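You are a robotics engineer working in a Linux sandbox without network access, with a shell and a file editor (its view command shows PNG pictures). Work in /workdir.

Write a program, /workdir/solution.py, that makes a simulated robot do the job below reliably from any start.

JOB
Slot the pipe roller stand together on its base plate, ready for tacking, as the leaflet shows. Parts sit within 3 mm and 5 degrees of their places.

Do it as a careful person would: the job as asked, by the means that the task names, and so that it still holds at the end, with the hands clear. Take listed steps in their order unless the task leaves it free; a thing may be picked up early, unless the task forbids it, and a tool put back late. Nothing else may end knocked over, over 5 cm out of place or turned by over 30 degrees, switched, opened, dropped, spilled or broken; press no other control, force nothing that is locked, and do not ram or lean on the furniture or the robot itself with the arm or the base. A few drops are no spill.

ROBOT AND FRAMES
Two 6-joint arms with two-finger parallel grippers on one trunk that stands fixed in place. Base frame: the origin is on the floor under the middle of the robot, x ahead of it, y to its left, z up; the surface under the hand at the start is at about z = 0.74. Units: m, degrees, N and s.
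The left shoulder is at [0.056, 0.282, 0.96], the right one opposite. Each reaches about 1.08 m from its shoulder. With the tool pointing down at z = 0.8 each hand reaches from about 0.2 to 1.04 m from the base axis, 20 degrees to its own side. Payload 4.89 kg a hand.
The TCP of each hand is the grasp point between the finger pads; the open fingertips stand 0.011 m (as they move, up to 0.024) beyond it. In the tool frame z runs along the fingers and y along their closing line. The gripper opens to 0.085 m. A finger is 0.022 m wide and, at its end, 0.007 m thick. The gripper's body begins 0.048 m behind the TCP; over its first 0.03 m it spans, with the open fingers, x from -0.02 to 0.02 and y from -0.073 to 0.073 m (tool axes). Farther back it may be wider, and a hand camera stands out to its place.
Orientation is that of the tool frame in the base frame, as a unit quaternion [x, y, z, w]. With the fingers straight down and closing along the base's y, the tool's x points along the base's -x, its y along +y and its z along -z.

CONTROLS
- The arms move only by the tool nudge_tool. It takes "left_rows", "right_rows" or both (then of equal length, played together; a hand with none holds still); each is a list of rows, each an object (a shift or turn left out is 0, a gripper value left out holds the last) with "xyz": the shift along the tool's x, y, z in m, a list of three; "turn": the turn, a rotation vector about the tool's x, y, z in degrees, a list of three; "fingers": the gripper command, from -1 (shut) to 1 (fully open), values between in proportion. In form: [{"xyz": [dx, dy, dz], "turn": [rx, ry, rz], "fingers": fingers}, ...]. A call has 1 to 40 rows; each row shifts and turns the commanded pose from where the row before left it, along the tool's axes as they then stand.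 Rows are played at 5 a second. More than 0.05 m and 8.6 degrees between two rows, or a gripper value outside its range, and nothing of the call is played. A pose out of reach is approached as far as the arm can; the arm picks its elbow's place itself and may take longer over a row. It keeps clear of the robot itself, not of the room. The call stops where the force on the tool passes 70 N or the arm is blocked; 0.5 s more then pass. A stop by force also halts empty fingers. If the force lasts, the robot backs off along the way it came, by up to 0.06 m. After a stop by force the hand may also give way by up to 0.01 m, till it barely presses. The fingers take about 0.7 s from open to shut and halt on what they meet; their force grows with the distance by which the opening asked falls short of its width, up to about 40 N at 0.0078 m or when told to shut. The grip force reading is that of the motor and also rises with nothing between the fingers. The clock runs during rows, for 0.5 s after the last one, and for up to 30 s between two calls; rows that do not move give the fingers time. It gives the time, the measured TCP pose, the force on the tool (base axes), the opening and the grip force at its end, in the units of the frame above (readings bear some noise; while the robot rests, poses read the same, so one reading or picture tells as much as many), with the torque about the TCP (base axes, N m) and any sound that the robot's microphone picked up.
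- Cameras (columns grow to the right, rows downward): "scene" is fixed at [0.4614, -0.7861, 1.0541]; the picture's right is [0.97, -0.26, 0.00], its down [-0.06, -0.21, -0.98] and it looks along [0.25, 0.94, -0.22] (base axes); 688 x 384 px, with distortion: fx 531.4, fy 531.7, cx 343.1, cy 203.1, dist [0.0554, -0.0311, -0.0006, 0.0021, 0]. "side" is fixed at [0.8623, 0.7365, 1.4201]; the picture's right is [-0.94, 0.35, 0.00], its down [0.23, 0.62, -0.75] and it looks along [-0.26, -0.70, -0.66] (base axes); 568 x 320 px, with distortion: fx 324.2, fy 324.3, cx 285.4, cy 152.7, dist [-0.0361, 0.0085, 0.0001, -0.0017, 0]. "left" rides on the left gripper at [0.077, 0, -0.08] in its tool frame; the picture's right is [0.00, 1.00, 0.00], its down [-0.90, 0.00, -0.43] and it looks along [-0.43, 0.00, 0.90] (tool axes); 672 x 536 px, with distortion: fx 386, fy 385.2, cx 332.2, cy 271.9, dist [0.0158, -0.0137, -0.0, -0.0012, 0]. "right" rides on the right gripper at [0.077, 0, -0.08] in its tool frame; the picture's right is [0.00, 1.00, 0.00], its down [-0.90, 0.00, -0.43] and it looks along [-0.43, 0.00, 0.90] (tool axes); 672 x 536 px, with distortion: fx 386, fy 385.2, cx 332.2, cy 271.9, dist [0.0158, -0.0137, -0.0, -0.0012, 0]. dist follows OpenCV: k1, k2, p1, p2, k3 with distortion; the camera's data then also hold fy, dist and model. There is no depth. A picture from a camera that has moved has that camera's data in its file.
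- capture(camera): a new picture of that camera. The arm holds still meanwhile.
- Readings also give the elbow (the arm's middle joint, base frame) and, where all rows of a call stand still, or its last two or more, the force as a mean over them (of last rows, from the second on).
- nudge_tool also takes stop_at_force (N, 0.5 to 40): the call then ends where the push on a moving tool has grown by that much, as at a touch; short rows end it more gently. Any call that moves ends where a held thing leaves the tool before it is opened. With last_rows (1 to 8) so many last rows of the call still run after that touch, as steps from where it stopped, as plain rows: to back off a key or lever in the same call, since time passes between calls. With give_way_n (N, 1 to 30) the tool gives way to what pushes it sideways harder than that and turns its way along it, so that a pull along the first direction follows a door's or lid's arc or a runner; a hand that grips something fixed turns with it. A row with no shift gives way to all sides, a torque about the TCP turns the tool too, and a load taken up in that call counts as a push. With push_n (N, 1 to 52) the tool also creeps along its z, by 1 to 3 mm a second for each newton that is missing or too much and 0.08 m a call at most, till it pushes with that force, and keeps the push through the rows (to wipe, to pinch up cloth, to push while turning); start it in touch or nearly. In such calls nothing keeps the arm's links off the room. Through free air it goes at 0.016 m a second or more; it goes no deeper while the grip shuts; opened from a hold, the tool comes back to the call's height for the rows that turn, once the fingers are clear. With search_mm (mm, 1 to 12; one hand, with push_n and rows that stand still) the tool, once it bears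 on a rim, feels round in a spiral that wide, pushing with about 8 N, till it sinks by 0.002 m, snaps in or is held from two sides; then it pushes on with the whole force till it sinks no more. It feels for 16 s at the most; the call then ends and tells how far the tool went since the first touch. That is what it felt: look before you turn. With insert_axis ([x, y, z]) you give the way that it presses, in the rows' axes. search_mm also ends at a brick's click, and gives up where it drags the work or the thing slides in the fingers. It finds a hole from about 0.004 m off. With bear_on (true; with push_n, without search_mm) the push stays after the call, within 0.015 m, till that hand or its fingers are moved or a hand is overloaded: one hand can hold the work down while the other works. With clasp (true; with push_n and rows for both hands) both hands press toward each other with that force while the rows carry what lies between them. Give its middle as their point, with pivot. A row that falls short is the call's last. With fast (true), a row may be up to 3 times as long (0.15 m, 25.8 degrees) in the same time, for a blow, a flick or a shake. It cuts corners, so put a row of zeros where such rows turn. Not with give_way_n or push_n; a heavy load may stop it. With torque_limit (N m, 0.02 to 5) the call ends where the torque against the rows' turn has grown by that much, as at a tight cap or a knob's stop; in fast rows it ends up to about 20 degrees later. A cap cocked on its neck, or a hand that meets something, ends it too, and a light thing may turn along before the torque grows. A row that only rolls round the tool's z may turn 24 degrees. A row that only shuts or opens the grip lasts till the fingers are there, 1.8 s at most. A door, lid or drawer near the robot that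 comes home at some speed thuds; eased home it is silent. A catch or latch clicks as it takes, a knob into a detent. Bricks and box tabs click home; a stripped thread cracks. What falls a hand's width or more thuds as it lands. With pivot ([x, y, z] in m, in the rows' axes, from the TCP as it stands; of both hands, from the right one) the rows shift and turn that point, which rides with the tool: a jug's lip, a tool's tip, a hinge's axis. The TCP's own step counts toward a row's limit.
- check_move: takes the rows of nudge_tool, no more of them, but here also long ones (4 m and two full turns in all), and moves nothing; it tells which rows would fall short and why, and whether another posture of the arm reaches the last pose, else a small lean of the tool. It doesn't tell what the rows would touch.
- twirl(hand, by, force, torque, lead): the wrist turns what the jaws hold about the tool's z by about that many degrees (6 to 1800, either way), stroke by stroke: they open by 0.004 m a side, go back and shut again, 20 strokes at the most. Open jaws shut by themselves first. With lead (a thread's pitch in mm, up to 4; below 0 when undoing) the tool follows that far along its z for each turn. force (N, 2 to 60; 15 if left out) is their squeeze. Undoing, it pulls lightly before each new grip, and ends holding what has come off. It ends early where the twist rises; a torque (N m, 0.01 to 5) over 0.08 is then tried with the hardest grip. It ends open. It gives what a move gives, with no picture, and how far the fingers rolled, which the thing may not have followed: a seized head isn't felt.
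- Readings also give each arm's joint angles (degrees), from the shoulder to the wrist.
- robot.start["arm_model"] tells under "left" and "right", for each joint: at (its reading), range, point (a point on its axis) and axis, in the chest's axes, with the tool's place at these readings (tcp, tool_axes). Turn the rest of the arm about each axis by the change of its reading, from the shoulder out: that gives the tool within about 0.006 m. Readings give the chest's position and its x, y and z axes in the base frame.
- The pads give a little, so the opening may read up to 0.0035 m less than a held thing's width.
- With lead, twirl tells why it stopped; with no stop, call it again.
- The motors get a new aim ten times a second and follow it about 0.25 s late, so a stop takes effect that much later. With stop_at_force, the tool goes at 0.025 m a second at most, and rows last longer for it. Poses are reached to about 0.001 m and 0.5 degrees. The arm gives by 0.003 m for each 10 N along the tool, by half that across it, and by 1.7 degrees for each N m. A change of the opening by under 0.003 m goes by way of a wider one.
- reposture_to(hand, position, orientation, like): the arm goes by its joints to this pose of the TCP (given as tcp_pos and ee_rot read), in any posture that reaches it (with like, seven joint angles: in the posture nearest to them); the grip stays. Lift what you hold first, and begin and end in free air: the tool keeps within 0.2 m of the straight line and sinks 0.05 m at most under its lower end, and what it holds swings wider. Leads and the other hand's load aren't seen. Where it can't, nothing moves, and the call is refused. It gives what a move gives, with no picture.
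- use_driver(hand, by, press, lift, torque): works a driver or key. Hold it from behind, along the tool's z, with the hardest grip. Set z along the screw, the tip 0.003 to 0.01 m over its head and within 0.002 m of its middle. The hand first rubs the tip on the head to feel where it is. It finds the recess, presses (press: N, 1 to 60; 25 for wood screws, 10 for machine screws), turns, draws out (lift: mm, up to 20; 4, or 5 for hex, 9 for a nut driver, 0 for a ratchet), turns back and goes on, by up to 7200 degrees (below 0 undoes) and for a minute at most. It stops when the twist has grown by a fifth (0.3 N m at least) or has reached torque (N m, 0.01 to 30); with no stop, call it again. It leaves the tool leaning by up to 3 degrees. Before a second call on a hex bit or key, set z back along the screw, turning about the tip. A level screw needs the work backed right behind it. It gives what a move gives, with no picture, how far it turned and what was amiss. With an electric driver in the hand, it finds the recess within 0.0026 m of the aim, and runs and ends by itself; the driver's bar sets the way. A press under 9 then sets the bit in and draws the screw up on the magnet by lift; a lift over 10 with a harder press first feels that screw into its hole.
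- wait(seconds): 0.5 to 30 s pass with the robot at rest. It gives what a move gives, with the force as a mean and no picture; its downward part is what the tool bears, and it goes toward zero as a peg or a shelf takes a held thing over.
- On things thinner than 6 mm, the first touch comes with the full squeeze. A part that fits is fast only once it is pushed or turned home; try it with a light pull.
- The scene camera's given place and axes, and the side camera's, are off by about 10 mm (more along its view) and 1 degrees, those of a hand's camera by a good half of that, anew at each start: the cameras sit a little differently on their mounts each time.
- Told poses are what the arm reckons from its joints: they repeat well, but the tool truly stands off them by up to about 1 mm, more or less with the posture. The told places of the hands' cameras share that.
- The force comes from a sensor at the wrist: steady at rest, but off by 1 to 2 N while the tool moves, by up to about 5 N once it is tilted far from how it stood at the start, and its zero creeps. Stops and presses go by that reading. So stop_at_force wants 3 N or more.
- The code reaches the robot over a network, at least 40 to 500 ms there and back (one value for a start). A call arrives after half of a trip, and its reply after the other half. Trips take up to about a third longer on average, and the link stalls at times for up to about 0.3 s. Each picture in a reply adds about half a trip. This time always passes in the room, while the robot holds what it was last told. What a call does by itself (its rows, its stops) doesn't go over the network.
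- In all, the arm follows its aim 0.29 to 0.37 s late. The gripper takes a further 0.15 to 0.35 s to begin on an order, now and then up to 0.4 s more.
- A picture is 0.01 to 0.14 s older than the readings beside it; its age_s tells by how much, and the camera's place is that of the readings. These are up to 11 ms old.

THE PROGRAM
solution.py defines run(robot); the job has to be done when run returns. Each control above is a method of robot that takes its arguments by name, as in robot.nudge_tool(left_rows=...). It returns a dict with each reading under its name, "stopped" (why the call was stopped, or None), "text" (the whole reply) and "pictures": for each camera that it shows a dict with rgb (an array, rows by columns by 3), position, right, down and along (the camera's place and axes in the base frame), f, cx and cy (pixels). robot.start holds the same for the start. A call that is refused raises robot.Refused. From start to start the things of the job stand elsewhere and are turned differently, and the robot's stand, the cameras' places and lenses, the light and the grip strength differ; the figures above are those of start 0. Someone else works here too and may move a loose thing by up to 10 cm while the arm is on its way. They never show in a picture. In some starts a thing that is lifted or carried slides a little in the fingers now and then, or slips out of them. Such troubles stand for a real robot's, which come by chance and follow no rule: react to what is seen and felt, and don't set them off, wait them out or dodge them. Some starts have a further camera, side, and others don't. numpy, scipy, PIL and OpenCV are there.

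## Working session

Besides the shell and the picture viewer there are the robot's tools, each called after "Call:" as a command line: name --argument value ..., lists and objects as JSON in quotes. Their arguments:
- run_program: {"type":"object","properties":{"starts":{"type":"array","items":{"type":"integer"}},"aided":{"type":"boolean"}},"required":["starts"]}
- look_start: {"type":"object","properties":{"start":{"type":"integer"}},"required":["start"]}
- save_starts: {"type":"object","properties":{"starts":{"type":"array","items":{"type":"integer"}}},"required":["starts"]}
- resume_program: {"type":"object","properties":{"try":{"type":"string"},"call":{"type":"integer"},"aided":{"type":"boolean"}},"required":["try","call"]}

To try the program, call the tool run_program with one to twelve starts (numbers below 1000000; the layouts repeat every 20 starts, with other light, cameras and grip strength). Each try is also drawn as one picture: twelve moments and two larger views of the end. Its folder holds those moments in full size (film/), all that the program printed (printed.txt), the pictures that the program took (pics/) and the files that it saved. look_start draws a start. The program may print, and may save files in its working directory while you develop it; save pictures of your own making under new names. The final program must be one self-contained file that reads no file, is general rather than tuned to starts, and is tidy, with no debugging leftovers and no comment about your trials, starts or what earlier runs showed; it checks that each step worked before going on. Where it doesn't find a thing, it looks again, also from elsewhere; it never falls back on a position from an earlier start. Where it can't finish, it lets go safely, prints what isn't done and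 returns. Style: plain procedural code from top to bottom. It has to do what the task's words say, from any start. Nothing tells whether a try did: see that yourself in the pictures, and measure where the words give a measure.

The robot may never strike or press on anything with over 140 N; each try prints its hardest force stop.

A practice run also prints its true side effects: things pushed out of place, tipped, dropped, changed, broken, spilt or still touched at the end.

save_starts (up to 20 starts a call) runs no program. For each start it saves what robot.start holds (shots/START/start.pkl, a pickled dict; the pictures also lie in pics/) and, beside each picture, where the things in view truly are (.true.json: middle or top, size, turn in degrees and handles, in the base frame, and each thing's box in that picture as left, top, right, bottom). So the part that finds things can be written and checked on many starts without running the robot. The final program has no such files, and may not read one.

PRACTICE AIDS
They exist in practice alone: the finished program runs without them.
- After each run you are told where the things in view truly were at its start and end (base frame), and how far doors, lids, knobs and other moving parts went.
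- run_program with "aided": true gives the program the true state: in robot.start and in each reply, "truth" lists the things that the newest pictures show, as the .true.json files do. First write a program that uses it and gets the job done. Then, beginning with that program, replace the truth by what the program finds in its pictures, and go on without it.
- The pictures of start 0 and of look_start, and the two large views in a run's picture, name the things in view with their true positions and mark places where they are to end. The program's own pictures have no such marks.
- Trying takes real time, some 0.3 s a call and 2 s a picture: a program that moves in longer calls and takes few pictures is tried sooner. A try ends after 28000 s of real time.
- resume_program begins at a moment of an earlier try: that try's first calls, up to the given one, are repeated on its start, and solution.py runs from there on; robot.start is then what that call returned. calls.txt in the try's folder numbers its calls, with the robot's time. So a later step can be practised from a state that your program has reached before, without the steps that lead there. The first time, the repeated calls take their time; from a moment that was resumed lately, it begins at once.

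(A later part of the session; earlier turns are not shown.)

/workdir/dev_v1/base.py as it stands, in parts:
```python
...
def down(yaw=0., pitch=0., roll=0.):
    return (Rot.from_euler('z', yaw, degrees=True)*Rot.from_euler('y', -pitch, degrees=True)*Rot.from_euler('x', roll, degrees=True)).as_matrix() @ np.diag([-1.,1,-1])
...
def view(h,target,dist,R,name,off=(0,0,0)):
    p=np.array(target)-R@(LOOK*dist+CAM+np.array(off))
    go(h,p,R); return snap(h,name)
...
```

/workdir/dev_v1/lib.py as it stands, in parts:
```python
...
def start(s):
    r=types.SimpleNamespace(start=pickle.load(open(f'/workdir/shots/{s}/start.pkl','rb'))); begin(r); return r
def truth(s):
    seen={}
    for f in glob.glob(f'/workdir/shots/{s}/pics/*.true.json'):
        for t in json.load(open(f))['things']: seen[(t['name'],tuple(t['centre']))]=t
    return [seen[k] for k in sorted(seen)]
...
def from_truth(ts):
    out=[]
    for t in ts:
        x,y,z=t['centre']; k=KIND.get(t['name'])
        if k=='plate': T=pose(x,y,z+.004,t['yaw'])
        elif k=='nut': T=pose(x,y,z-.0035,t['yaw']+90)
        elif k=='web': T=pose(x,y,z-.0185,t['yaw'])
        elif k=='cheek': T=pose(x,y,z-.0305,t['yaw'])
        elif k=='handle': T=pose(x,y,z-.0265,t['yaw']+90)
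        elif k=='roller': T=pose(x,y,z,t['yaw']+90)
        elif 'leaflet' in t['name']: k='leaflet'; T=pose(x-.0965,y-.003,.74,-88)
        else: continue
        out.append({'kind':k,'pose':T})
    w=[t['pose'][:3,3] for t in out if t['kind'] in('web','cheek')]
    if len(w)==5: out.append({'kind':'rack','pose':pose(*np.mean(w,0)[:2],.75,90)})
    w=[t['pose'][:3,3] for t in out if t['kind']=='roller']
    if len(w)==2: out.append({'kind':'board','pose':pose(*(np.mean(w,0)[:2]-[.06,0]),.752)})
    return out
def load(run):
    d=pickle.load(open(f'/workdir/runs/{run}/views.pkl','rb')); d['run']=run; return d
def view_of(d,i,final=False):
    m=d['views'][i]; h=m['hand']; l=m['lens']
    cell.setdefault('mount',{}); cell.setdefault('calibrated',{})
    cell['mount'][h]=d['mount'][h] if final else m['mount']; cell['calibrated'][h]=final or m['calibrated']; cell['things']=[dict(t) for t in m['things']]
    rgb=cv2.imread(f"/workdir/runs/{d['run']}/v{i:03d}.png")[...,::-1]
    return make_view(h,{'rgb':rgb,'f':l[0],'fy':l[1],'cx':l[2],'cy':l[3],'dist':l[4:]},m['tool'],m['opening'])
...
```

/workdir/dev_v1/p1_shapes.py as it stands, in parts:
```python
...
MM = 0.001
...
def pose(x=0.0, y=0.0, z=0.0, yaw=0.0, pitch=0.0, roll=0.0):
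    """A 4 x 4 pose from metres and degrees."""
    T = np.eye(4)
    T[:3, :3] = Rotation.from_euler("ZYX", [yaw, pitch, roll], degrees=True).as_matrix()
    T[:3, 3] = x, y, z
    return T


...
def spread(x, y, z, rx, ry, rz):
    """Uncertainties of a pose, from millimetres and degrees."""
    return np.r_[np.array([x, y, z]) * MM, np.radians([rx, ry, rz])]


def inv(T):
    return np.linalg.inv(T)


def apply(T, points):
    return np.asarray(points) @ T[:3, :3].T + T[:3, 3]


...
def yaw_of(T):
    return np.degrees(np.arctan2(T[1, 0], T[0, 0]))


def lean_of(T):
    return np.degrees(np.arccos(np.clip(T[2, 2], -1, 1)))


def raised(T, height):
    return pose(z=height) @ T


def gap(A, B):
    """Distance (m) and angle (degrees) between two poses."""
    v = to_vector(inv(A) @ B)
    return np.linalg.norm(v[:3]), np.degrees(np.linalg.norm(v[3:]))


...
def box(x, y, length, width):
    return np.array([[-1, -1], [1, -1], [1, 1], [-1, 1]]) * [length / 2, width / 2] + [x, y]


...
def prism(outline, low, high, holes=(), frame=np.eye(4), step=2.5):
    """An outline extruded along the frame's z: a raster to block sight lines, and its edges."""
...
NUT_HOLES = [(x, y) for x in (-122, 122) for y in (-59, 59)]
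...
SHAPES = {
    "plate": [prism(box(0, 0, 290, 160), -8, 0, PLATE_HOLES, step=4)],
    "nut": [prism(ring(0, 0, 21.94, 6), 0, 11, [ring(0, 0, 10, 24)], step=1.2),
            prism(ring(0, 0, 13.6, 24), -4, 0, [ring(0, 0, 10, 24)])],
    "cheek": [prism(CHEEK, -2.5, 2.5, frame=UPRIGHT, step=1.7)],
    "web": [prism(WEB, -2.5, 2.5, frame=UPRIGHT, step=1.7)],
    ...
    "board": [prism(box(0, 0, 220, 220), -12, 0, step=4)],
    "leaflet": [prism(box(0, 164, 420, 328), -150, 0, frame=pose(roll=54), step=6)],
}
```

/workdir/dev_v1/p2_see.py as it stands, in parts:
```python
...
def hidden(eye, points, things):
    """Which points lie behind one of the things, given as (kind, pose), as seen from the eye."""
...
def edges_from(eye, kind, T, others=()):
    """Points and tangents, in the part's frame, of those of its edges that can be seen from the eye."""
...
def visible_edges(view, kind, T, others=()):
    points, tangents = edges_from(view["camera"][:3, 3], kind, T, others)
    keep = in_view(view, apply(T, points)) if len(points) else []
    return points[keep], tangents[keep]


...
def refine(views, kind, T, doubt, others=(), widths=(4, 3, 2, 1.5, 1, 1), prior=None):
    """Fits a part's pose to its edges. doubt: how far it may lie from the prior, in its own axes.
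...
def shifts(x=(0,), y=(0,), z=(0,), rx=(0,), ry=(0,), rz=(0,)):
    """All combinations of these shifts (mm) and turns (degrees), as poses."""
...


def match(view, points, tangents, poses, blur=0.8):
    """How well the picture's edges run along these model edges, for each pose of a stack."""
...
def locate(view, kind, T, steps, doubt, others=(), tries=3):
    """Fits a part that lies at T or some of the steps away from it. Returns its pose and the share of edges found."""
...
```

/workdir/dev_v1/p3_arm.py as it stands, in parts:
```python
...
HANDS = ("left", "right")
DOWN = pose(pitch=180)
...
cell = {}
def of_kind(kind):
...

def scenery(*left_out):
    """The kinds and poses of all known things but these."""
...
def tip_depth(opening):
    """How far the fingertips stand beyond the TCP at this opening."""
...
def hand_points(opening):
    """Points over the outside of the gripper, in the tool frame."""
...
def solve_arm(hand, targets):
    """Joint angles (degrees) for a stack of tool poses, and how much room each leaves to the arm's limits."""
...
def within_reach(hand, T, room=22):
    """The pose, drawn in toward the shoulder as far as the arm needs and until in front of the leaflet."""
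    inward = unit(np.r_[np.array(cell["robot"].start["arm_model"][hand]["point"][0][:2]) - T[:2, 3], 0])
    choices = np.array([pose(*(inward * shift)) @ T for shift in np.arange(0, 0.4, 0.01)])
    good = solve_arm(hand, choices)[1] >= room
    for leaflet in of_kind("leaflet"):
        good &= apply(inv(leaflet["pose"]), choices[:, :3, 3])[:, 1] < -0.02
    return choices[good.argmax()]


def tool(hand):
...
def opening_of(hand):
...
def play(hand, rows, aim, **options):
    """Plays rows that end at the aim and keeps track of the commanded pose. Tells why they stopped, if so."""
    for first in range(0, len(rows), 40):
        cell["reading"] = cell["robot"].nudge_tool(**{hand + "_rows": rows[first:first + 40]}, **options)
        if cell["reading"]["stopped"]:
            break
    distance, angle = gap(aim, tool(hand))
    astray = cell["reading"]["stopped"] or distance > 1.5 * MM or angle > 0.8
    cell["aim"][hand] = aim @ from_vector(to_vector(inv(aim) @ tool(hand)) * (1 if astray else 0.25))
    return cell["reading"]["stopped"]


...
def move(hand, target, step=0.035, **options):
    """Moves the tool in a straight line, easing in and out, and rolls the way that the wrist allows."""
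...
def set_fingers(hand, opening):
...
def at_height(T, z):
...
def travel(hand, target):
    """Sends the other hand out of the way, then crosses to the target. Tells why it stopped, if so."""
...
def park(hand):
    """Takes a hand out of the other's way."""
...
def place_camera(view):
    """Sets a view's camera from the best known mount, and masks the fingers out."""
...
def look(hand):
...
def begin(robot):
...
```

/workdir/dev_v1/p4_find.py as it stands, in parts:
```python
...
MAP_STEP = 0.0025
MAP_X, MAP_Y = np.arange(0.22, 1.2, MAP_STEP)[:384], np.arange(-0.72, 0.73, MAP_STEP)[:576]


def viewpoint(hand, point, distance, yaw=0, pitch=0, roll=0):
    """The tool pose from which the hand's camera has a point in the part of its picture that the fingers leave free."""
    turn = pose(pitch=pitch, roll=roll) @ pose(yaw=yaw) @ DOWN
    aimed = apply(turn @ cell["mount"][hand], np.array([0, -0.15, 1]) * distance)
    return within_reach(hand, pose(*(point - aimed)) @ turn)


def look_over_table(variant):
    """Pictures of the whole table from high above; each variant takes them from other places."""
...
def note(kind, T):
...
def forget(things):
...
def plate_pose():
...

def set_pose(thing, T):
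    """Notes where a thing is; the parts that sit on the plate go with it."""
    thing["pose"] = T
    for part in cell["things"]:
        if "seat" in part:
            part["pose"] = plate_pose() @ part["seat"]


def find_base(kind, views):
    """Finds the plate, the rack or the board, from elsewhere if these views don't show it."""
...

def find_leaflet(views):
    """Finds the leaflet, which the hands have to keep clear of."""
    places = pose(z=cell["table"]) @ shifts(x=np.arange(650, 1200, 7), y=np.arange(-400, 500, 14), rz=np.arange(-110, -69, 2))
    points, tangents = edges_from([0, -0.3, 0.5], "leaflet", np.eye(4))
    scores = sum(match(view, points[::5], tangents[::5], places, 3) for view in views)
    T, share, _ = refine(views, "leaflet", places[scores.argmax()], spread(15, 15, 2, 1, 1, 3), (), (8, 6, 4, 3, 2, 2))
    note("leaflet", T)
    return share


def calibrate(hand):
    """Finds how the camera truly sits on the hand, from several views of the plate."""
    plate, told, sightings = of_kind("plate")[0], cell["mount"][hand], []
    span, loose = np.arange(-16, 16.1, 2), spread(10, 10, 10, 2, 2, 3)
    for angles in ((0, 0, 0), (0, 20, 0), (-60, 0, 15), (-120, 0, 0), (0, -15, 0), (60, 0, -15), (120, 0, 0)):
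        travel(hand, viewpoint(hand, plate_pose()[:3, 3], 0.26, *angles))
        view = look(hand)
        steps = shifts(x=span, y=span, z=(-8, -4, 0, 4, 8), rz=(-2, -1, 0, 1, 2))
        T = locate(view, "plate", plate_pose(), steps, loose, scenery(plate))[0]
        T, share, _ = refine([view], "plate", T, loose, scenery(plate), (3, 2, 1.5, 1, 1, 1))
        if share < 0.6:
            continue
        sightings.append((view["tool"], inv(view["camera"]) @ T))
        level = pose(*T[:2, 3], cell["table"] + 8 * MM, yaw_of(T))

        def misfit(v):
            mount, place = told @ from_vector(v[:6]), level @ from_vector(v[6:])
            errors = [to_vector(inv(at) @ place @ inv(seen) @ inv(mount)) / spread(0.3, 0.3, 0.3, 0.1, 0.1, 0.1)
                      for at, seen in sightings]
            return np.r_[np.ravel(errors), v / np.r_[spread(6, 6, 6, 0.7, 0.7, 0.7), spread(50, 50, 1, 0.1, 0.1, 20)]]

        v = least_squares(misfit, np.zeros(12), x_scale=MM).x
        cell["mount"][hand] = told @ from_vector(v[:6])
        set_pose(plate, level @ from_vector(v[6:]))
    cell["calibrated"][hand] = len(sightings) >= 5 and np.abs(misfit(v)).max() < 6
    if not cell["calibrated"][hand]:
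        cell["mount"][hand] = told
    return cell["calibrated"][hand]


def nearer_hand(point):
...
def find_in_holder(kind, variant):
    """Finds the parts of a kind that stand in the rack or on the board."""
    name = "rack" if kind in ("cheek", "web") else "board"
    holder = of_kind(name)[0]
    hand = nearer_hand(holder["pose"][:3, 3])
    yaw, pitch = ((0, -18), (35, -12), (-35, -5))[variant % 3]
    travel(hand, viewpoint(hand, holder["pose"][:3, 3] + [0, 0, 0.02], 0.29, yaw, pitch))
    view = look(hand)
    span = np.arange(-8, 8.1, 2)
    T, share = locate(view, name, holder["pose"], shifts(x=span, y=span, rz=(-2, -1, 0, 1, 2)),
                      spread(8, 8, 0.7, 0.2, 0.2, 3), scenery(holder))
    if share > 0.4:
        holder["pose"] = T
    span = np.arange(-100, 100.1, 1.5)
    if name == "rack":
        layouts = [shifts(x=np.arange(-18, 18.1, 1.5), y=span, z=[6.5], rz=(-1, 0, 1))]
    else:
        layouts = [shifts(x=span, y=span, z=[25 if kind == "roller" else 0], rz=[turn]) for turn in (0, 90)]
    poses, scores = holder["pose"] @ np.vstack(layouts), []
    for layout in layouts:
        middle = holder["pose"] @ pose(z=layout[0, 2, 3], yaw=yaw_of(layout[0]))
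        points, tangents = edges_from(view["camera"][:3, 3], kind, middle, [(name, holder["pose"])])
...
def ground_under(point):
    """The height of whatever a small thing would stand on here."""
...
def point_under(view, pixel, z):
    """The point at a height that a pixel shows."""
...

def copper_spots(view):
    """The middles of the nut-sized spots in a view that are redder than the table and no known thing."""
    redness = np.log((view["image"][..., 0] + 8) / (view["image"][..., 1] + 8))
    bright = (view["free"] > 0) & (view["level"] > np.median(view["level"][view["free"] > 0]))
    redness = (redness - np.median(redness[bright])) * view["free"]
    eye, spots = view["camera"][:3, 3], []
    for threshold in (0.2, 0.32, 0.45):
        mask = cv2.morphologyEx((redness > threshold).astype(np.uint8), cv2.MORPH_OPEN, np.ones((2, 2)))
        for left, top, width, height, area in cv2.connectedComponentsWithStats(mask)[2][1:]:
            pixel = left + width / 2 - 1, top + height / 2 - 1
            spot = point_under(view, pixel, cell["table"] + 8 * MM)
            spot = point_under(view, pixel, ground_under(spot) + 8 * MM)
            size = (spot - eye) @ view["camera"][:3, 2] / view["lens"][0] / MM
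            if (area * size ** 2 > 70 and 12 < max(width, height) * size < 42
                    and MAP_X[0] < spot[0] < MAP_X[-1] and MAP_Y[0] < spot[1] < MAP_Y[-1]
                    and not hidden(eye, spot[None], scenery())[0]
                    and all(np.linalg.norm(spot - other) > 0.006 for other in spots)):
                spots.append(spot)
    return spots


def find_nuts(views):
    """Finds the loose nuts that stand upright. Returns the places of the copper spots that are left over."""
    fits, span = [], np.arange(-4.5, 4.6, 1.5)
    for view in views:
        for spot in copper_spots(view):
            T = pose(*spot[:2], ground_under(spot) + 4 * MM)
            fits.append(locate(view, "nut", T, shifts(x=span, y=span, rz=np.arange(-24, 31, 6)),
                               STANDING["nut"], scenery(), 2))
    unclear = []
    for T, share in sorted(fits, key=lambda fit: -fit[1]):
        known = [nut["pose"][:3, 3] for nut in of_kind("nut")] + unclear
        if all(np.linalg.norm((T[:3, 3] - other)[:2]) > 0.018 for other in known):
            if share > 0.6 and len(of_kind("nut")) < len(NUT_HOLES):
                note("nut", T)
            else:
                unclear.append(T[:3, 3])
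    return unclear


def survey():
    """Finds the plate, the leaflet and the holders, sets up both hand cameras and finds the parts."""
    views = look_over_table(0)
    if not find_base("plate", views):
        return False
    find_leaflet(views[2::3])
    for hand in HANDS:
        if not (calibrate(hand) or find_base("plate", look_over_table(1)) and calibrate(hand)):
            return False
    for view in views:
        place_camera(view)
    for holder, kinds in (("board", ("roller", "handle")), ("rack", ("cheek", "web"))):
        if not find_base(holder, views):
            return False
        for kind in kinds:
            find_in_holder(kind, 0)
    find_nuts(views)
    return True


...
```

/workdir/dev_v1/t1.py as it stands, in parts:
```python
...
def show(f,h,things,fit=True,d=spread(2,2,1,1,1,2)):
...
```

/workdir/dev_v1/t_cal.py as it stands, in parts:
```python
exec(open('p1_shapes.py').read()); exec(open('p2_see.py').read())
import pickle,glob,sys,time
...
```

```bash
cd /workdir/dev; python - <<'E'
import re
s=open('p1_shapes.py').read()
s=s.replace('''    "leaflet": [prism(box(0, 164, 420, 328), -150, 0, frame=pose(roll=54), step=6)],
''','''    "leaflet": [prism(box(0, 150, 420, 300), -depth, 0, frame=pose(z=6 * MM, roll=60), step=step)
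                for depth, step in ((1, 6), (150, None))],
''')
open('p1_shapes.py','w').write(s)
E
cat > /tmp/t.py <<'E'
import sys; sys.path.insert(0,'/workdir/dev')
from lib import *
import collections
st=collections.defaultdict(list)
for s in (104,105,106,107,108,110,111,112,114,115,116,117):
    d=load(f'010_start{s}')
    for i,m in enumerate(d['views']):
        if i<24 or m['tool'][2,3]>1.0: continue
        k=[f[0] for f in m['fits']]
        if len(k)==1: st['pick',k[0]].append(m['fits'][0][3])
        elif len(k)==3 and k[2]=='plate': st['held',k[0]].append(max(m['fits'][0][3],m['fits'][1][3])); st['plate',k[0]].append(m['fits'][2][3])
        elif len(k)==2 and k[0]=='plate': st['seated',k[1]].append(m['fits'][1][3])
for k in sorted(st): print(k,len(st[k]),np.sort(st[k])[:6],np.median(st[k]).round(2))
start(0)
def spots2(view,bright_k):
    redness = np.log((view["image"][..., 0] + 8) / (view["image"][..., 1] + 8))
    bright = (view["free"] > 0) & (view["level"] > np.median(view["level"][view["free"] > 0]))
    redness = (redness - np.median(redness[bright])) * view["free"]
    grey=view['image'].mean(2)
    glint=(grey>bright_k*cv2.medianBlur(grey.astype(np.uint8),41))&(view['free']>0)&(grey>np.median(grey[bright]))
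    eye, spots = view["camera"][:3, 3], []
    for m in [redness>t for t in (0.2,0.32,0.45)]+[glint|(redness>0.2)]:
        mask = cv2.morphologyEx(m.astype(np.uint8), cv2.MORPH_OPEN, np.ones((2, 2)))
        for left, top, width, height, area in cv2.connectedComponentsWithStats(mask)[2][1:]:
            pixel = left + width / 2 - 1, top + height / 2 - 1
            spot = point_under(view, pixel, cell["table"] + 8 * MM)
            spot = point_under(view, pixel, ground_under(spot) + 8 * MM)
            size = (spot - eye) @ view["camera"][:3, 2] / view["lens"][0] / MM
            if (area * size ** 2 > 70 and 12 < max(width, height) * size < 42
                    and MAP_X[0] < spot[0] < MAP_X[-1] and MAP_Y[0] < spot[1] < MAP_Y[-1]
                    and not hidden(eye, spot[None], scenery())[0]
                    and all(np.linalg.norm(spot - other) > 0.006 for other in spots)):
                spots.append(spot)
    return spots
for s in (104,105,106,107,108,110,111,112,114,115,116,117):
    d=load(f'010_start{s}')
    views=[view_of(d,i,True) for i in range(6)]; cell['things']=[t for t in d['views'][24]['things'] if t['kind']!='nut']
    nuts={tuple(t['centre']) for i in range(6) for t in d['views'][i]['truth'] if 'nut' in t['name']}
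    line=str(s)
    for k in (9,1.35,1.2):
        sp=np.array([p for v in views for p in spots2(v,k)])
        D=np.linalg.norm(sp[:,None,:2]-np.array(list(nuts))[None,:,:2],axis=2)
        line+=f'  | k={k} hits {(D<0.008).sum(0)} false {(D.min(1)>0.015).sum()}'
    print(line)
E
python /tmp/t.py
```

```text
('held', 'cheek') 36 [0.55 0.61 0.67 0.67 0.67 0.68] 0.8
('held', 'handle') 28 [0.58 0.66 0.67 0.69 0.69 0.69] 0.79
('held', 'nut') 88 [0.74 0.75 0.76 0.77 0.77 0.77] 0.86
('held', 'roller') 28 [0.73 0.75 0.75 0.76 0.76 0.77] 0.78
('held', 'web') 60 [0.57 0.63 0.65 0.66 0.68 0.69] 0.83
('pick', 'cheek') 18 [0.75 0.76 0.8  0.81 0.82 0.82] 0.84
('pick', 'handle') 14 [0.6  0.62 0.62 0.63 0.64 0.65] 0.68
('pick', 'nut') 54 [0.43 0.44 0.44 0.47 0.71 0.72] 0.8
('pick', 'roller') 14 [0.69 0.72 0.73 0.74 0.74 0.74] 0.75
('pick', 'web') 26 [0.82 0.83 0.84 0.84 0.88 0.89] 0.96
('plate', 'cheek') 36 [0.75 0.78 0.79 0.79 0.81 0.83] 0.9
('plate', 'handle') 28 [0.77 0.77 0.77 0.78 0.78 0.79] 0.82
('plate', 'nut') 88 [0.75 0.75 0.76 0.76 0.76 0.76] 0.85
('plate', 'roller') 28 [0.79 0.81 0.81 0.82 0.83 0.83] 0.85
('plate', 'web') 60 [0.78 0.79 0.79 0.8  0.81 0.81] 0.85
('seated', 'cheek') 18 [0.76 0.77 0.8  0.8  0.83 0.85] 0.87
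('seated', 'handle') 14 [0.55 0.56 0.67 0.68 0.69 0.69] 0.7
('seated', 'nut') 44 [0.78 0.79 0.79 0.8  0.8  0.81] 0.84
('seated', 'roller') 14 [0.58 0.6  0.63 0.66 0.66 0.67] 0.67
('seated', 'web') 24 [0.89 0.9  0.9  0.92 0.92 0.92] 0.93
104  | k=9 hits [3 1 3 3] false 27  | k=1.35 hits [3 1 3 3] false 8  | k=1.2 hits [3 1 3 3] false 11
105  | k=9 hits [5 3 6 3] false 33  | k=1.35 hits [5 3 6 3] false 12  | k=1.2 hits [5 3 6 3] false 15
106  | k=9 hits [1 4 2 1] false 30  | k=1.35 hits [1 4 2 1] false 10  | k=1.2 hits [1 4 2 1] false 15
107  | k=9 hits [4 4 5 4] false 21  | k=1.35 hits [4 4 5 4] false 4  | k=1.2 hits [4 4 5 4] false 9
108  | k=9 hits [4 5 3 6] false 33  | k=1.35 hits [4 5 3 6] false 15  | k=1.2 hits [4 5 3 6] false 14
110  | k=9 hits [4 4 4 4] false 29  | k=1.35 hits [4 5 4 4] false 11  | k=1.2 hits [4 5 4 5] false 16
111  | k=9 hits [3 4 4 2] false 19  | k=1.35 hits [3 4 4 2] false 9  | k=1.2 hits [3 4 4 2] false 10
112  | k=9 hits [5 2 2 4] false 23  | k=1.35 hits [5 2 2 4] false 4  | k=1.2 hits [5 2 2 4] false 12
114  | k=9 hits [2 4 6 4] false 68  | k=1.35 hits [2 4 6 4] false 14  | k=1.2 hits [2 4 6 4] false 11
115  | k=9 hits [5 3 2 2] false 58  | k=1.35 hits [5 3 2 2] false 2  | k=1.2 hits [5 3 2 2] false 9
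116  | k=9 hits [2 2 0 1] false 27  | k=1.35 hits [2 2 1 1] false 4  | k=1.2 hits [2 2 1 1] false 6
117  | k=9 hits [3 4 3 4] false 41  | k=1.35 hits [3 4 3 4] false 12  | k=1.2 hits [3 4 3 4] false 10
```

```bash
cd /workdir/dev; python - <<'E'
s=open('p3_arm.py').read()
s=s.replace('''    for first in range(0, len(rows), 40):
        cell["reading"] = cell["robot"].nudge_tool(**{hand + "_rows": rows[first:first + 40]}, **options)
        if cell["reading"]["stopped"]:
''','''    for first in range(0, len(rows), 40):
        try:
            cell["reading"] = cell["robot"].nudge_tool(**{hand + "_rows": rows[first:first + 40]}, **options)
        except cell["robot"].Refused as refusal:
            cell["reading"] = dict(cell["reading"], stopped=f"refused: {refusal}")
        if cell["reading"]["stopped"]:
''')
s=s.replace('''[:, 1] < -0.02
''','''[:, 1] < -0.03
''')
open('p3_arm.py','w').write(s)

s=open('p4_find.py').read()
s=s.replace('''MAP_X, MAP_Y = np.arange(0.22, 1.2, MAP_STEP)[:384], np.arange(-0.72, 0.73, MAP_STEP)[:576]
''','''MAP_X, MAP_Y = 0.22 + MAP_STEP * np.arange(384), -0.72 + MAP_STEP * np.arange(576)

# How far a thing may lie from where it is expected: standing as it should, or lying anyhow.
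STANDING = {"plate": spread(6, 6, 0.7, 0.15, 0.15, 3), "nut": spread(6, 6, 0.7, 1, 1, 30),
            "cheek": spread(6, 6, 0.2, 1, 0.2, 3), "web": spread(6, 6, 0.2, 1, 0.2, 3),
            "roller": spread(6, 6, 0.4, 0, 0.5, 3), "handle": spread(6, 6, 0.4, 1.5, 0.5, 3)}
ANYHOW = spread(2, 2, 2, 8, 8, 8)
# How a nut can rest: in a hole, upright, tipped, on its side, upside down. Its lean, and its hexagon's middle (mm).
NUT_RESTS = ((0, 5.5), (0, 9.5), (46, 10.6), (90, 9.5), (180, 5.5))
NUT_MIDDLE = pose(z=5.5 * MM)
''')
s=s.replace('''    turn = pose(pitch=pitch, roll=roll) @ pose(yaw=yaw) @ DOWN
''','''    turn = pose(yaw=yaw, pitch=pitch, roll=roll) @ DOWN
''')
a=s.index('def find_leaflet'); b=s.index('def calibrate')
s=s[:a]+'''def find_leaflet(views):
    """Finds the leaflet, which the hands have to keep clear of."""
    places = pose(z=cell["table"]) @ shifts(x=np.arange(650, 1200, 7), y=np.arange(-400, 500, 14),
                                            rz=np.arange(-116, -63, 2))
    points, tangents = edges_from([0, -0.3, 0.5], "leaflet", np.eye(4))
    scores = sum(match(view, points[::7], tangents[::7], places, 3) for view in views)
    T, share, _ = refine(views, "leaflet", places[scores.argmax()], spread(15, 15, 0.3, 0.1, 0.1, 3), (),
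                         (8, 6, 4, 3, 2, 2))
    forget(of_kind("leaflet"))
    note("leaflet", T)
    return share


'''+s[b:]
s=s.replace('''spread(8, 8, 0.7, 0.2, 0.2, 3), scenery(holder))
    if share > 0.4:
        holder["pose"] = T
''','''spread(8, 8, 0.1, 0.05, 0.05, 3), scenery(holder))
    if share > 0.4:
        holder["pose"] = T
''')
a=s.index('def copper_spots')
s=s[:a]+'''def copper_spots(view):
    """The middles of the nut-sized spots in a view that are redder than the table or glint, and are no known thing."""
    image, free, eye = view["image"], view["free"] > 0, view["camera"][:3, 3]
    grey, redness = image.mean(2), np.log((image[..., 0] + 8) / (image[..., 1] + 8))
    table = free & (view["level"] > np.median(view["level"][free]))
    redness -= np.median(redness[table])
    glint = grey > np.maximum(1.35 * cv2.medianBlur(grey.astype(np.uint8), 41), np.median(grey[table]))
    spots = []
    for mask in (redness > 0.2, redness > 0.32, redness > 0.45, glint | (redness > 0.2)):
        mask = cv2.morphologyEx((mask & free).astype(np.uint8), cv2.MORPH_OPEN, np.ones((2, 2)))
        for left, top, width, height, area in cv2.connectedComponentsWithStats(mask)[2][1:]:
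            pixel = left + width / 2 - 1, top + height / 2 - 1
            spot = point_under(view, pixel, cell["table"] + 8 * MM)
            spot = point_under(view, pixel, ground_under(spot) + 8 * MM)
            size = (spot - eye) @ view["camera"][:3, 2] / view["lens"][0] / MM
            if (area * size ** 2 > 70 and 12 < max(width, height) * size < 42
                    and MAP_X[0] < spot[0] < MAP_X[-1] and MAP_Y[0] < spot[1] < MAP_Y[-1]
                    and not hidden(eye, spot[None], scenery())[0]
                    and all(np.linalg.norm(spot - other) > 0.006 for other in spots)):
                spots.append(spot)
    return spots


def fit_nut(views, spot):
    """Fits a nut that lies about here, in whichever way. Returns its pose and the share of edges found."""
    span, ground = np.arange(-7.5, 7.6, 1.5), pose(*spot[:2], ground_under(spot))
    steps, guesses = ground @ shifts(x=span, y=span, rz=(-7, 0, 7)), []
    for lean, height in NUT_RESTS:
        for yaw in range(0, 360 if lean % 180 else 60, 20):
            rest = pose(z=height * MM, yaw=yaw, roll=lean) @ inv(NUT_MIDDLE)
            edges = [visible_edges(view, "nut", ground @ rest, scenery()) for view in views]
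            scores = sum((match(view, points[::2], tangents[::2], steps @ rest, 1.2)
                          for view, (points, tangents) in zip(views, edges) if len(points) > 40), np.zeros(len(steps)))
            guesses.append((scores.max(), steps[scores.argmax()] @ rest))
    guesses.sort(key=lambda guess: -guess[0])
    fits = [refine(views, "nut", T, ANYHOW, scenery(), (2.5, 2, 1.5, 1, 1, 1))[:2] for _, T in guesses[:8]]
    T, share = max(fits, key=lambda fit: fit[1])
    if lean_of(T) < 8:
        height = min((0, 4 * MM), key=lambda height: abs(ground_under(T[:3, 3]) + height - T[2, 3]))
        T = pose(*T[:2, 3], ground_under(T[:3, 3]) + height, yaw_of(T))
    return T, share


def inspect_nut(spot):
    """Looks closely, from two sides, at what may be a nut, and notes it if it is one."""
    hand, views = nearer_hand(spot), []
    for yaw in (-55, 55):
        travel(hand, viewpoint(hand, spot, 0.22, yaw))
        views.append(look(hand))
    T, share = fit_nut(views, spot)
    if share > 0.6 and all(gap(T, nut["pose"])[0] > 0.012 for nut in of_kind("nut")):
        note("nut", T)


def find_nuts(views):
    """Inspects the spots in these views that look most like nuts, until all nuts are known."""
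    fits, span = [], np.arange(-4.5, 4.6, 1.5)
    for view in views:
        for spot in copper_spots(view):
            T = pose(*spot[:2], ground_under(spot) + 4 * MM)
            fits.append(locate(view, "nut", T, shifts(x=span, y=span, rz=np.arange(-24, 31, 6)),
                               STANDING["nut"], scenery(), 2))
    done = [nut["pose"] for nut in of_kind("nut")]
    for T, share in sorted(fits, key=lambda fit: -fit[1]):
        if share > 0.4 and len(of_kind("nut")) < len(NUT_HOLES) and all(gap(T, U)[0] > 0.016 for U in done):
            inspect_nut(T[:3, 3])
            done.append(T)


def survey():
    """Finds the plate, the leaflet and the holders, sets up both hand cameras and finds the parts."""
    views = look_over_table(0)
    if not find_base("plate", views):
        return False
    find_leaflet(views)
    for hand in HANDS:
        if not (calibrate(hand) or find_base("plate", look_over_table(1)) and calibrate(hand)):
            return False
    for view in views:
        place_camera(view)
    find_leaflet(views)
    for holder, kinds in (("board", ("roller", "handle")), ("rack", ("cheek", "web"))):
        if not find_base(holder, views):
            return False
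        for kind in kinds:
            find_in_holder(kind, 0)
    find_nuts(views)
    return True


def find_again(kind, variant):
    """Looks over the table once more for the plate and for the parts of a kind that are missing."""
    views = look_over_table(variant)
    find_base("plate", views)
    if kind == "nut":
        find_nuts(views)
    elif find_base(HOLDERS[kind], views):
        forget([part for part in of_kind(kind) if not on_plate(part)])
        find_in_holder(kind, variant)
'''
s=s.replace('''    name = "rack" if kind in ("cheek", "web") else "board"
    holder = of_kind(name)[0]
''','''    name = HOLDERS[kind]
    holder = of_kind(name)[0]
''')
s=s.replace('''    for holder, kinds in (("board", ("roller", "handle")), ("rack", ("cheek", "web"))):
        if not find_base(holder, views):
            return False
        for kind in kinds:
            find_in_holder(kind, 0)
''','''    if not (find_base("board", views) and find_base("rack", views)):
        return False
    for kind in HOLDERS:
        find_in_holder(kind, 0)
''')
s=s.replace('''NUT_MIDDLE = pose(z=5.5 * MM)
''','''NUT_MIDDLE = pose(z=5.5 * MM)
HOLDERS = {"cheek": "rack", "web": "rack", "roller": "board", "handle": "board"}
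''')
s=s.replace('''def set_pose(thing, T):''','''def on_plate(part):
    return (np.abs(apply(inv(plate_pose()), part["pose"][:3, 3])[:2]) < SHAPES["plate"][0]["high"][:2]).all()


def set_pose(thing, T):''')
open('p4_find.py','w').write(s)
E
cat > p5_plan.py <<'E'


# ---------------------------------------------------------------- choosing grips

# In the leaflet's order. seats: on the plate. turn: the yaw after which a part looks the same.
# width, approach, release: openings of the fingers. tips: their height on the part.
# clear: the height over its seat at which the part touches nothing. All in mm and degrees.
PARTS = {
    "nut": {"seats": [(x, y, 0, 90) for x, y in NUT_HOLES], "turn": 60,
            "width": 19, "approach": 29, "release": 28, "tips": 1.5, "clear": 12},
    "cheek": {"seats": [(0, -28, 0, 0), (0, 28, 0, 0)], "turn": 180,
              "width": 5, "approach": 22, "release": 16, "tips": 18, "clear": 15},
    "web": {"seats": [(0, 0, 0, 90), (-80, 0, 0, 90), (80, 0, 0, 90)], "turn": 180,
            "width": 5, "approach": 22, "release": 16, "tips": 16, "clear": 50},
    "roller": {"seats": [(-48, 0, 55, 90), (48, 0, 55, 90)], "turn": 180,
               "width": 50, "approach": 66, "release": 58, "tips": -9, "clear": 45},
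    "handle": {"seats": [(-122, 0, 0, 90), (122, 0, 0, 90)], "turn": 180,
               "width": 10, "approach": 28, "release": 22, "tips": 37, "clear": 15},
}
HOVER = 0.07


def seats_of(kind):
    return [pose(x * MM, y * MM, z * MM, yaw) for x, y, z, yaw in PARTS[kind]["seats"]]


def turns_by(angle):
    return shifts(rz=np.arange(0, 360, angle))


def grips_of(kind):
    """Tool poses in the part's frame, and how awkward each is."""
    sizes = PARTS[kind]
    grips, costs = [], []
    for tilt in range(-40, 41, 10):
        for roll in (-12, 0, 12) if kind in ("roller", "handle") else (0,):
            slope = np.sin(np.radians(tilt))
            if kind == "nut":
                middle, beyond = pose(-8 * MM * slope, 0, (sizes["tips"] + 11 * abs(slope)) * MM), 0
            else:
                level = {"roller": 0, "handle": 55}.get(kind, 28)
                middle, beyond = pose(z=level * MM), (level - sizes["tips"]) * MM
            back = tip_depth(sizes["width"] * MM) - beyond
            grips.append(middle @ pose(pitch=tilt, roll=roll) @ pose(z=back) @ DOWN)
            costs.append((tilt / 20) ** 2 + abs(roll) / 8)
    return np.array(grips), np.array(costs)


def makeshift_grips():
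    """Grips on a nut from all round, also shallow ones, and how awkward each is."""
    grips, costs = [], []
    for tilt in range(-180, 180, 9):
        for side in (-4, 0, 4):
            for beyond in (-1.5, 0, 2, 4):
                back = tip_depth(PARTS["nut"]["width"] * MM) - beyond * MM
                grips.append(NUT_MIDDLE @ pose(pitch=tilt) @ pose(x=side * MM, z=back) @ DOWN)
                costs.append((4 - beyond) ** 2 / 5 + abs(side) / 4)
    return np.array(grips), np.array(costs)


def clearance(points, things):
    """For each row of points, how near it comes to the table or to one of the things."""
    nearest = np.minimum(points[..., 2] - cell["table"], 0.02)
    for kind, T in things:
        for solid in SHAPES[kind]:
            if "raster" not in solid:
                continue
            if "distance" not in solid:
                outside = 1 - np.pad(solid["raster"], 100)
                solid["distance"] = cv2.distanceTransform(outside, cv2.DIST_L2, 5) * MM / 4
            local = apply(inv(T @ solid["frame"]), points)
            near = ((local > solid["low"] - 0.02) & (local < solid["high"] + 0.02)).all(-1)
            local = local[near]
            column, row = np.round((local[:, :2] - solid["low"][:2]) * 4 / MM + 100).astype(int).T
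            above = np.maximum(0, np.maximum(local[:, 2] - solid["high"][2], solid["low"][2] - local[:, 2]))
            nearest[near] = np.minimum(nearest[near], np.hypot(solid["distance"][row, column], above))
    return nearest.min(-1)


def access(hand, grips, places, opening, obstacles):
    """The cost of bringing the open hand down to each of the grips on a part at each of the places."""
    tools = (places[None] @ grips[:, None]).reshape(-1, 4, 4)
    obstacles = [(kind, T) for kind, T in obstacles if gap(T, places[0])[0] < (0.25 if kind in PARTS else 0.45)]
    cost, outside = np.full(len(tools), np.inf), hand_points(opening * MM)
    from_above = np.flatnonzero((tools[:, 2, 2] < -0.57) & (np.abs(tools[:, 2, 1]) < 0.28))
    for first in range(0, len(from_above), 200):
        some = from_above[first:first + 200]
        T = tools[some]
        room = solve_arm(hand, np.r_[T, raised(T, HOVER)])[1].reshape(2, -1).min(0)
        some, T, room = some[room > 8], T[room > 8], room[room > 8]
        space = clearance(outside @ T[:, :3, :3].transpose(0, 2, 1) + T[:, None, :3, 3], obstacles) / MM
        cost[some] = (np.where(space > 0.8, np.maximum(6 - space, 0) ** 2 / 10, np.inf)
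                      + (np.maximum(45 - room, 0) / 18) ** 2 + 0.2 * T[:, 0, 0] + 2 * (1 + T[:, 2, 2]))
    return cost.reshape(len(grips), len(places))


def routes(part, grips, awkward, turns, targets):
    """For each target, a stack of places on the plate, the best way to take the part to one of them."""
    sizes, obstacles = PARTS[part["kind"]], scenery(part)
    best = [{"cost": np.inf} for _ in targets]
    for hand in HANDS:
        here = access(hand, grips, part["pose"] @ turns, sizes["approach"], obstacles) + awkward[:, None]
        usable = np.isfinite(here).any(1)
        for route, places in zip(best, targets if usable.any() else ()):
            there = access(hand, grips[usable], plate_pose() @ places, sizes["release"], obstacles)
            there += [lean_of(place) / 6 for place in places]
            cost = here[usable].min(1) + there.min(1)
            g = cost.argmin()
            if cost[g] < route["cost"]:
                route.update(cost=cost[g], hand=hand, grip=grips[usable][g],
                             turn=turns[here[usable][g].argmin()], place=places[there[g].argmin()])
    return best


def loose_parts(kind):
    return [part for part in of_kind(kind) if "seat" not in part]


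def next_transfer(kind):
    """The loose part to take to a seat next and its route, chosen so that the other parts keep a seat in reach."""
    parts, seats, turns = loose_parts(kind), seats_of(kind), turns_by(PARTS[kind]["turn"])
    cost, table = np.full((len(parts), len(seats)), 99.0), {}
    for i, part in enumerate(parts):
        others = [inv(plate_pose()) @ other["pose"] for other in of_kind(kind) if other is not part]
        free = [j for j, seat in enumerate(seats) if all(gap(seat, T)[0] > 0.025 for T in others)]
        for j, route in zip(free, routes(part, *grips_of(kind), turns, [seats[j] @ turns for j in free])):
            cost[i, j], table[i, j] = min(route["cost"], 99), route
    pairs = [pair for pair in zip(*linear_sum_assignment(cost)) if cost[pair] < 99]
    if not pairs:
        return None, None
    i, j = min(pairs, key=lambda pair: (not on_plate(parts[pair[0]]), cost[pair]))
    return parts[i], table[i, j]


def next_detour():
    """A nut that is tipped or hard to get at, and a route that sets it down on the plate, as upright as can be."""
    leans = (0, -15, 15, -46, 46, -90, 90, -110, 110)
    for nut in sorted(loose_parts("nut"), key=on_plate, reverse=True):
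        for x in (0, -80, 80):
            places = np.array([pose(x * MM, 0, 12 * MM, yaw, lean) @ inv(NUT_MIDDLE)
                               for yaw in range(0, 360, 45) for lean in leans])
            if all(gap(plate_pose() @ places[0], T)[0] > 0.04 for kind, T in scenery(nut) if kind == "nut"):
                route = routes(nut, *makeshift_grips(), turns_by(30), [places])[0]
                if np.isfinite(route["cost"]):
                    return nut, route
    return None, None
E
cat > p6_job.py <<'E'


# ---------------------------------------------------------------- the job

# How far a part may have slid in the fingers.
HELD = {"nut": spread(3, 0.3, 3, 0.5, 5, 1), "cheek": spread(4, 0.3, 4, 0.2, 4, 0.2),
        "web": spread(4, 0.3, 4, 0.2, 4, 0.2), "roller": spread(4, 0.5, 4, 0, 4, 0.5),
        "handle": spread(4, 1.5, 4, 2, 4, 0.5)}
# The share of a thing's edges that a picture has to show.
SEEN = {"plate": 0.55, "nut": 0.55, "cheek": 0.45, "web": 0.45, "roller": 0.45, "handle": 0.42}


def sight(view, thing):
    """Fits a thing that stands about where it was last seen, and tells whether it is there."""
    kind, span = thing["kind"], np.arange(-6, 6.1, 1.2)
    turns = np.arange(-24, 31, 6) if kind == "nut" else np.arange(-3, 3.1, 0.75)
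    steps, doubt = shifts(x=span, y=span, rz=turns), STANDING[kind]
    if kind in ("cheek", "web"):  # seen edge-on, they show little of where they stand along their length
        steps, doubt = shifts(y=span, rz=turns), doubt * [0.05, 1, 1, 1, 1, 1]
    elif lean_of(thing["pose"]) > 8 and kind == "nut":
        steps, doubt = shifts(x=span / 2, y=span / 2, z=span / 2), ANYHOW / 4
    T, share = locate(view, kind, thing["pose"], steps, doubt, scenery(thing))
    if share > SEEN[kind]:
        set_pose(thing, T)
    return share > SEEN[kind]


def sight_held(view, kind, held):
    """The pose in the tool frame of a part that may have slid in the fingers from where it was gripped."""
    expected = view["tool"] @ held
    steps = shifts(x=np.arange(-8, 8.1, 1), z=np.arange(-12, 3.1, 1), ry=np.arange(-10, 10.1, 1))
    slid, slid_share = locate(view, kind, expected, steps, HELD[kind])
    T, share = locate(view, kind, expected, shifts(x=np.arange(-2, 2.1, 0.5)), HELD[kind] * [0.4, 1, 0.03, 1, 0.05, 1])
    distance, angle = gap(T, slid)
    if (distance > 2.2 * MM or angle > 2) and slid_share > share + 0.02:
        T, share = slid, slid_share
    return inv(view["tool"]) @ T if share > SEEN[kind] else held


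def holds(hand, kind):
    return -2.5 < opening_of(hand) / MM - PARTS[kind]["width"] < 3.5


def let_go(hand, kind):
    set_fingers(hand, PARTS[kind]["release"] * MM)
    move(hand, raised(cell["aim"][hand], HOVER), step=0.02)


def pick(part, route):
    """Takes hold of a part and lifts it, and tells whether it is in the fingers."""
    hand, kind, grip = route["hand"], part["kind"], route["turn"] @ route["grip"]
    set_fingers(hand, PARTS[kind]["approach"] * MM)
    if travel(hand, raised(part["pose"] @ grip, HOVER)) or not sight(look(hand), part):
        return False
    route["origin"] = part["pose"] @ grip
    move(hand, raised(route["origin"], 0.04))
    if any(not move(hand, route["origin"], step=0.004, stop_at_force=7) for _ in range(2)):
        set_fingers(hand, 0)
        if holds(hand, kind):
            move(hand, raised(cell["aim"][hand], HOVER), step=0.012)
            return holds(hand, kind)
        set_fingers(hand, PARTS[kind]["approach"] * MM)
    move(hand, raised(cell["aim"][hand], HOVER))
    return False


def lower(hand, goal):
    """Goes gently down until it touches, at most a little past the goal. Returns how far it stays above that."""
    move(hand, raised(goal, -3 * MM), step=0.0015, stop_at_force=8)
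    return tool(hand)[2, 3] - goal[2, 3]


def feel_home(hand, width):
    """Presses the held part down and lets the tool feel round for the opening."""
    downward = tool(hand)[:3, :3].T @ [0, 0, -1]
    play(hand, [{"xyz": [0, 0, 0]}] * 2, cell["aim"][hand], push_n=15, search_mm=width, insert_axis=downward.tolist())


def set_down(hand, kind, goal):
    """Takes the held part to where the tool is at the goal, and lets go once it rests."""
    travel(hand, raised(goal, HOVER))
    if holds(hand, kind):
        move(hand, raised(goal, 0.03))
        if lower(hand, goal) > 4 * MM and kind in HOLDERS:
            feel_home(hand, 4)
        let_go(hand, kind)


def place(part, route):
    """Lowers the held part into its seat and lets go once it is down. Tells whether it did."""
    hand, kind, plate = route["hand"], part["kind"], of_kind("plate")[0]
    gripped, clear = inv(route["grip"]), PARTS[kind]["clear"] * MM
    for attempt in range(4):
        travel(hand, raised(plate_pose() @ route["place"] @ route["grip"], 0.085))
        for _ in range(2):
            if not holds(hand, kind):
                return False
            view = look(hand)
            held = sight_held(view, kind, gripped)
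            part["pose"] = view["tool"] @ held
            if not sight(view, plate):
                find_base("plate", look_over_table(attempt))
                break
            goal = plate_pose() @ route["place"] @ inv(held)
            move(hand, raised(goal, clear))
        else:
            unslid = (plate_pose() @ route["place"] @ route["grip"])[2, 3]
            if holds(hand, kind) and lower(hand, at_height(goal, min(goal[2, 3], unslid))) > 1.5 * MM:
                if tool(hand)[2, 3] > goal[2, 3] + 1.5 * MM or attempt:
                    feel_home(hand, 2.5 + attempt / 2)
            if holds(hand, kind) and tool(hand)[2, 3] < max(goal[2, 3], unslid) + 1.5 * MM:
                let_go(hand, kind)
                part["pose"] = plate_pose() @ route["place"]
                return True
            move(hand, at_height(cell["aim"][hand], goal[2, 3] + clear + 0.01), step=0.01)
    return False


def review(hand, part):
    """Looks from two sides at a part that was just put in, and marks it as seated if it is. Tells whether it's there."""
    kind, plate, seat = part["kind"], of_kind("plate")[0], inv(plate_pose()) @ part["pose"]
    views, span = [], np.arange(-6, 6.1, 1.2)
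    for yaw in (-45, 45):
        travel(hand, viewpoint(hand, part["pose"][:3, 3] + [0, 0, 0.01], 0.26, yaw, -22))
        view = look(hand)
        T, share = locate(view, "plate", plate_pose(), shifts(x=span, y=span, rz=(-2, -1, 0, 1, 2)),
                          spread(6, 6, 1, 0.3, 0.3, 3), scenery(plate))
        if share > SEEN["plate"]:
            view["camera"] = plate_pose() @ inv(T) @ view["camera"]
            views.append(view)
    doubt = spread(3, 3, 3, 0 if kind == "roller" else 4, 4, 8)
    fits = [refine(views, kind, raised(part["pose"], z * MM), doubt, scenery(part), (3, 2, 1.5, 1, 1, 1))[:2]
            for z in (0, 3.5, 7)]
    part["pose"], share = max(fits, key=lambda fit: fit[1])
    distance, angle = gap(part["pose"], plate_pose() @ seat)
    if share > SEEN[kind] and distance < 2.5 * MM and angle < 4:
        part["seat"] = inv(plate_pose()) @ part["pose"]
    return share > SEEN[kind]


def advance(kind):
    """Moves one loose part of a kind to its seat, or a nut to a better place. Tells whether that went as planned."""
    part, route = next_transfer(kind)
    detour = part is None and kind == "nut"
    if detour:
        part, route = next_detour()
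    if part is None:
        forget([part for part in loose_parts(kind) if kind == "nut"])
        return False
    if pick(part, route):
        if detour:
            set_down(route["hand"], kind, plate_pose() @ route["place"] @ route["grip"])
            forget([part])
            return inspect_nut((plate_pose() @ route["place"] @ NUT_MIDDLE)[:3, 3])
        if place(part, route) and review(route["hand"], part):
            return True
        if holds(route["hand"], kind):
            set_down(route["hand"], kind, route["origin"])
    forget([part])
    return False


def missing(kind):
    return len(PARTS[kind]["seats"]) - len(of_kind(kind)) + len(loose_parts(kind))


def fit_all(kind):
    """Seats all parts of a kind, looking for them again whenever a step fails. Tells whether they are all in."""
    setbacks = 0
    for _ in range(missing(kind) + 12):
        if missing(kind) and not advance(kind):
            setbacks += 1
            find_again(kind, setbacks)
    return not missing(kind)


def run(robot):
    begin(robot)
    if survey():
        for kind in PARTS:
            if not fit_all(kind):
                break
    for hand in HANDS:
        park(hand)
    for kind in PARTS:
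        if missing(kind):
            print(f"Not done: {missing(kind)} of the {kind}s not seated")
E
python - <<'E'
s=open('p4_find.py').read()
s=s.replace('''    """Looks closely, from two sides, at what may be a nut, and notes it if it is one."""''','''    """Looks closely, from two sides, at what may be a nut. Notes it and tells if it is one."""''')
s=s.replace('''    if share > 0.6 and all(gap(T, nut["pose"])[0] > 0.012 for nut in of_kind("nut")):
        note("nut", T)
''','''    found = share > 0.6 and all(gap(T, nut["pose"])[0] > 0.012 for nut in of_kind("nut"))
    if found:
        note("nut", T)
    return found
''')
open('p4_find.py','w').write(s)
E
cat > t_plan.py <<'E'
from lib import *
import sys
for s in map(int,sys.argv[1:]):
    start(s); cell['things']=from_truth(truth(s)); line=f'{s}:'; t0=time.time()
    for kind in PARTS:
        for _ in range(len(of_kind(kind))+2):
            if not loose_parts(kind): break
            part,r=next_transfer(kind)
            if part is None and kind=='nut':
                t1=time.time(); part,r=next_detour()
                if part is None: line+=' NODETOUR'; break
                T=part['pose']@r['turn']@r['grip']; U=plate_pose()@r['place']@r['grip']
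                line+=f" D[{r['cost']:.1f}{r['hand'][0]} {180-lean_of(T):.0f}->{180-lean_of(U):.0f} nut{lean_of(r['place']):.0f} {time.time()-t1:.0f}s]"; part['pose']=plate_pose()@pose(z=.004); continue
            if part is None: line+=' NONE'; break
            line+=f" {kind[0]}{r['cost']:.1f}{r['hand'][0]}"
            part['seat']=r['place']; part['pose']=plate_pose()@r['place']
    print(line,'%.0fs'%(time.time()-t0),flush=True)
E
grep -n "leaflet" lib.py; sed -i "s/T=pose(x-.0965,y-.003,.74,-88)/T=pose(x,y,.74,t['yaw'])@pose(y=-.0965)/" lib.py
(OMP_NUM_THREADS=1 python t_plan.py 0 1 2 3 4 5 6 7 8 9 > /tmp/p1.txt 2>&1 &  OMP_NUM_THREADS=1 python t_plan.py 10 11 12 13 14 15 16 17 18 19 > /tmp/p2.txt 2>&1; wait); cat /tmp/p1.txt /tmp/p2.txt
```

```text
40:        elif 'leaflet' in t['name']: k='leaflet'; T=pose(x-.0965,y-.003,.74,-88)
0: n1.3r n1.3l n1.3l n1.4l c0.5l c-0.2l w-0.0l w-0.0l w-0.0l r0.4r r0.6r h-0.3r h-0.3l 9s
1: n1.3r n1.3r n4.7r D[1.1r 9->9 nut0 5s] n1.6l c0.5l c-0.2l w-0.0l w-0.0l w0.7l r0.4r r2.4r h-0.3r h1.1l 10s
2: n1.3l n1.3l n1.8l n2.0r c0.6l c-0.1l w-0.2l w-0.2l w-0.2l r0.9r r1.8r h-0.4l h-0.2r 6s
3: n1.3r n1.3r n1.3l n6.0l c0.6l c-0.0l w-0.2l w-0.2l w-0.2l r0.2r r0.2r h-0.4r h-0.1l 6s
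4: n1.3r n1.3l n1.3r n1.4l c0.7l c-0.0l w-0.2l w-0.2l w-0.2l r0.2r r0.2r h-0.4r h-0.4r 8s
5: n1.3l n1.3r n1.3r D[0.5r 0->0 nut0 5s] n1.4l c0.6l c0.0l w-0.2l w-0.2l w0.1l r0.2r r1.0r h-0.4r h0.7l 10s
6: n1.3r n1.3l n1.4l n1.4r c0.6l c-0.0l w-0.2l w-0.2l w0.1l r0.2r r0.2l h-0.4l h-0.4l 10s
7: n1.3r n1.3l n1.3l n1.3r c0.5l c-0.2l w0.0l w0.0l w0.0l r0.4r r0.4r h-0.2r h-0.2r 10s
8: n1.3l n1.3l n1.4r n1.7r c0.5l c-0.2l w0.0l w0.0l w0.0l r0.4r r1.0l h-0.2l h-0.2l 7s
9: n1.3r n1.3l n1.3r n1.7r c0.5l c-0.2l w-0.0l w-0.0l w-0.0l r0.4r r0.4r h-0.3r h-0.2r 6s
10: n1.3l n1.3l n1.3l n1.6r c0.6l c-0.1l w-0.2l w-0.2l w-0.2l r0.3r r1.0r h-0.4r h-0.4l 7s
11: n1.3l n1.3r n1.4l n1.6r c0.6l c-0.0l w-0.2l w-0.2l w0.0l r0.7r r1.8r h-0.4r h-0.1l 7s
12: n1.3r n1.3r n1.3l n1.4r c0.6l c-0.0l w-0.2l w-0.2l w-0.2l r0.2r r0.2l h-0.4l h-0.4l 9s
13: n1.3l n1.3r n1.3l n1.3l c0.6l c-0.0l w-0.2l w-0.2l w-0.2l r0.2r r0.4r h-0.4r h-0.1l 8s
14: n1.3r n1.3r n1.4r n2.9l c0.6l c-0.0l w-0.2l w-0.2l w-0.2l r0.2r r0.2r h-0.4r h-0.1l 8s
15: n1.3l n1.3l n1.3l n1.3l c0.5l c-0.2l w-0.0l w-0.0l w-0.0l r0.4r r2.0r h-0.2r h-0.2l 8s
16: n1.3l n1.3l n1.3r n1.6r c0.6l c-0.1l w-0.2l w-0.2l w-0.2l r0.2r r0.2r h-0.4r h-0.4r 9s
17: n1.3l n1.3l n1.3r n1.3r c0.6l c-0.1l w-0.2l w-0.2l w-0.2l r0.2r r0.2r h-0.4r h-0.4r 8s
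18: n1.3r n1.3r n1.3r n1.3l c0.6l c-0.0l w-0.2l w-0.2l w-0.2l r0.2r r0.2r h-0.4r h-0.4r 8s
19: n1.3r n2.1l n2.2r n4.7r c0.5l c-0.2l w0.0l w0.0l w0.0l r2.2r r3.4r h-0.2r h1.1l 5s
```

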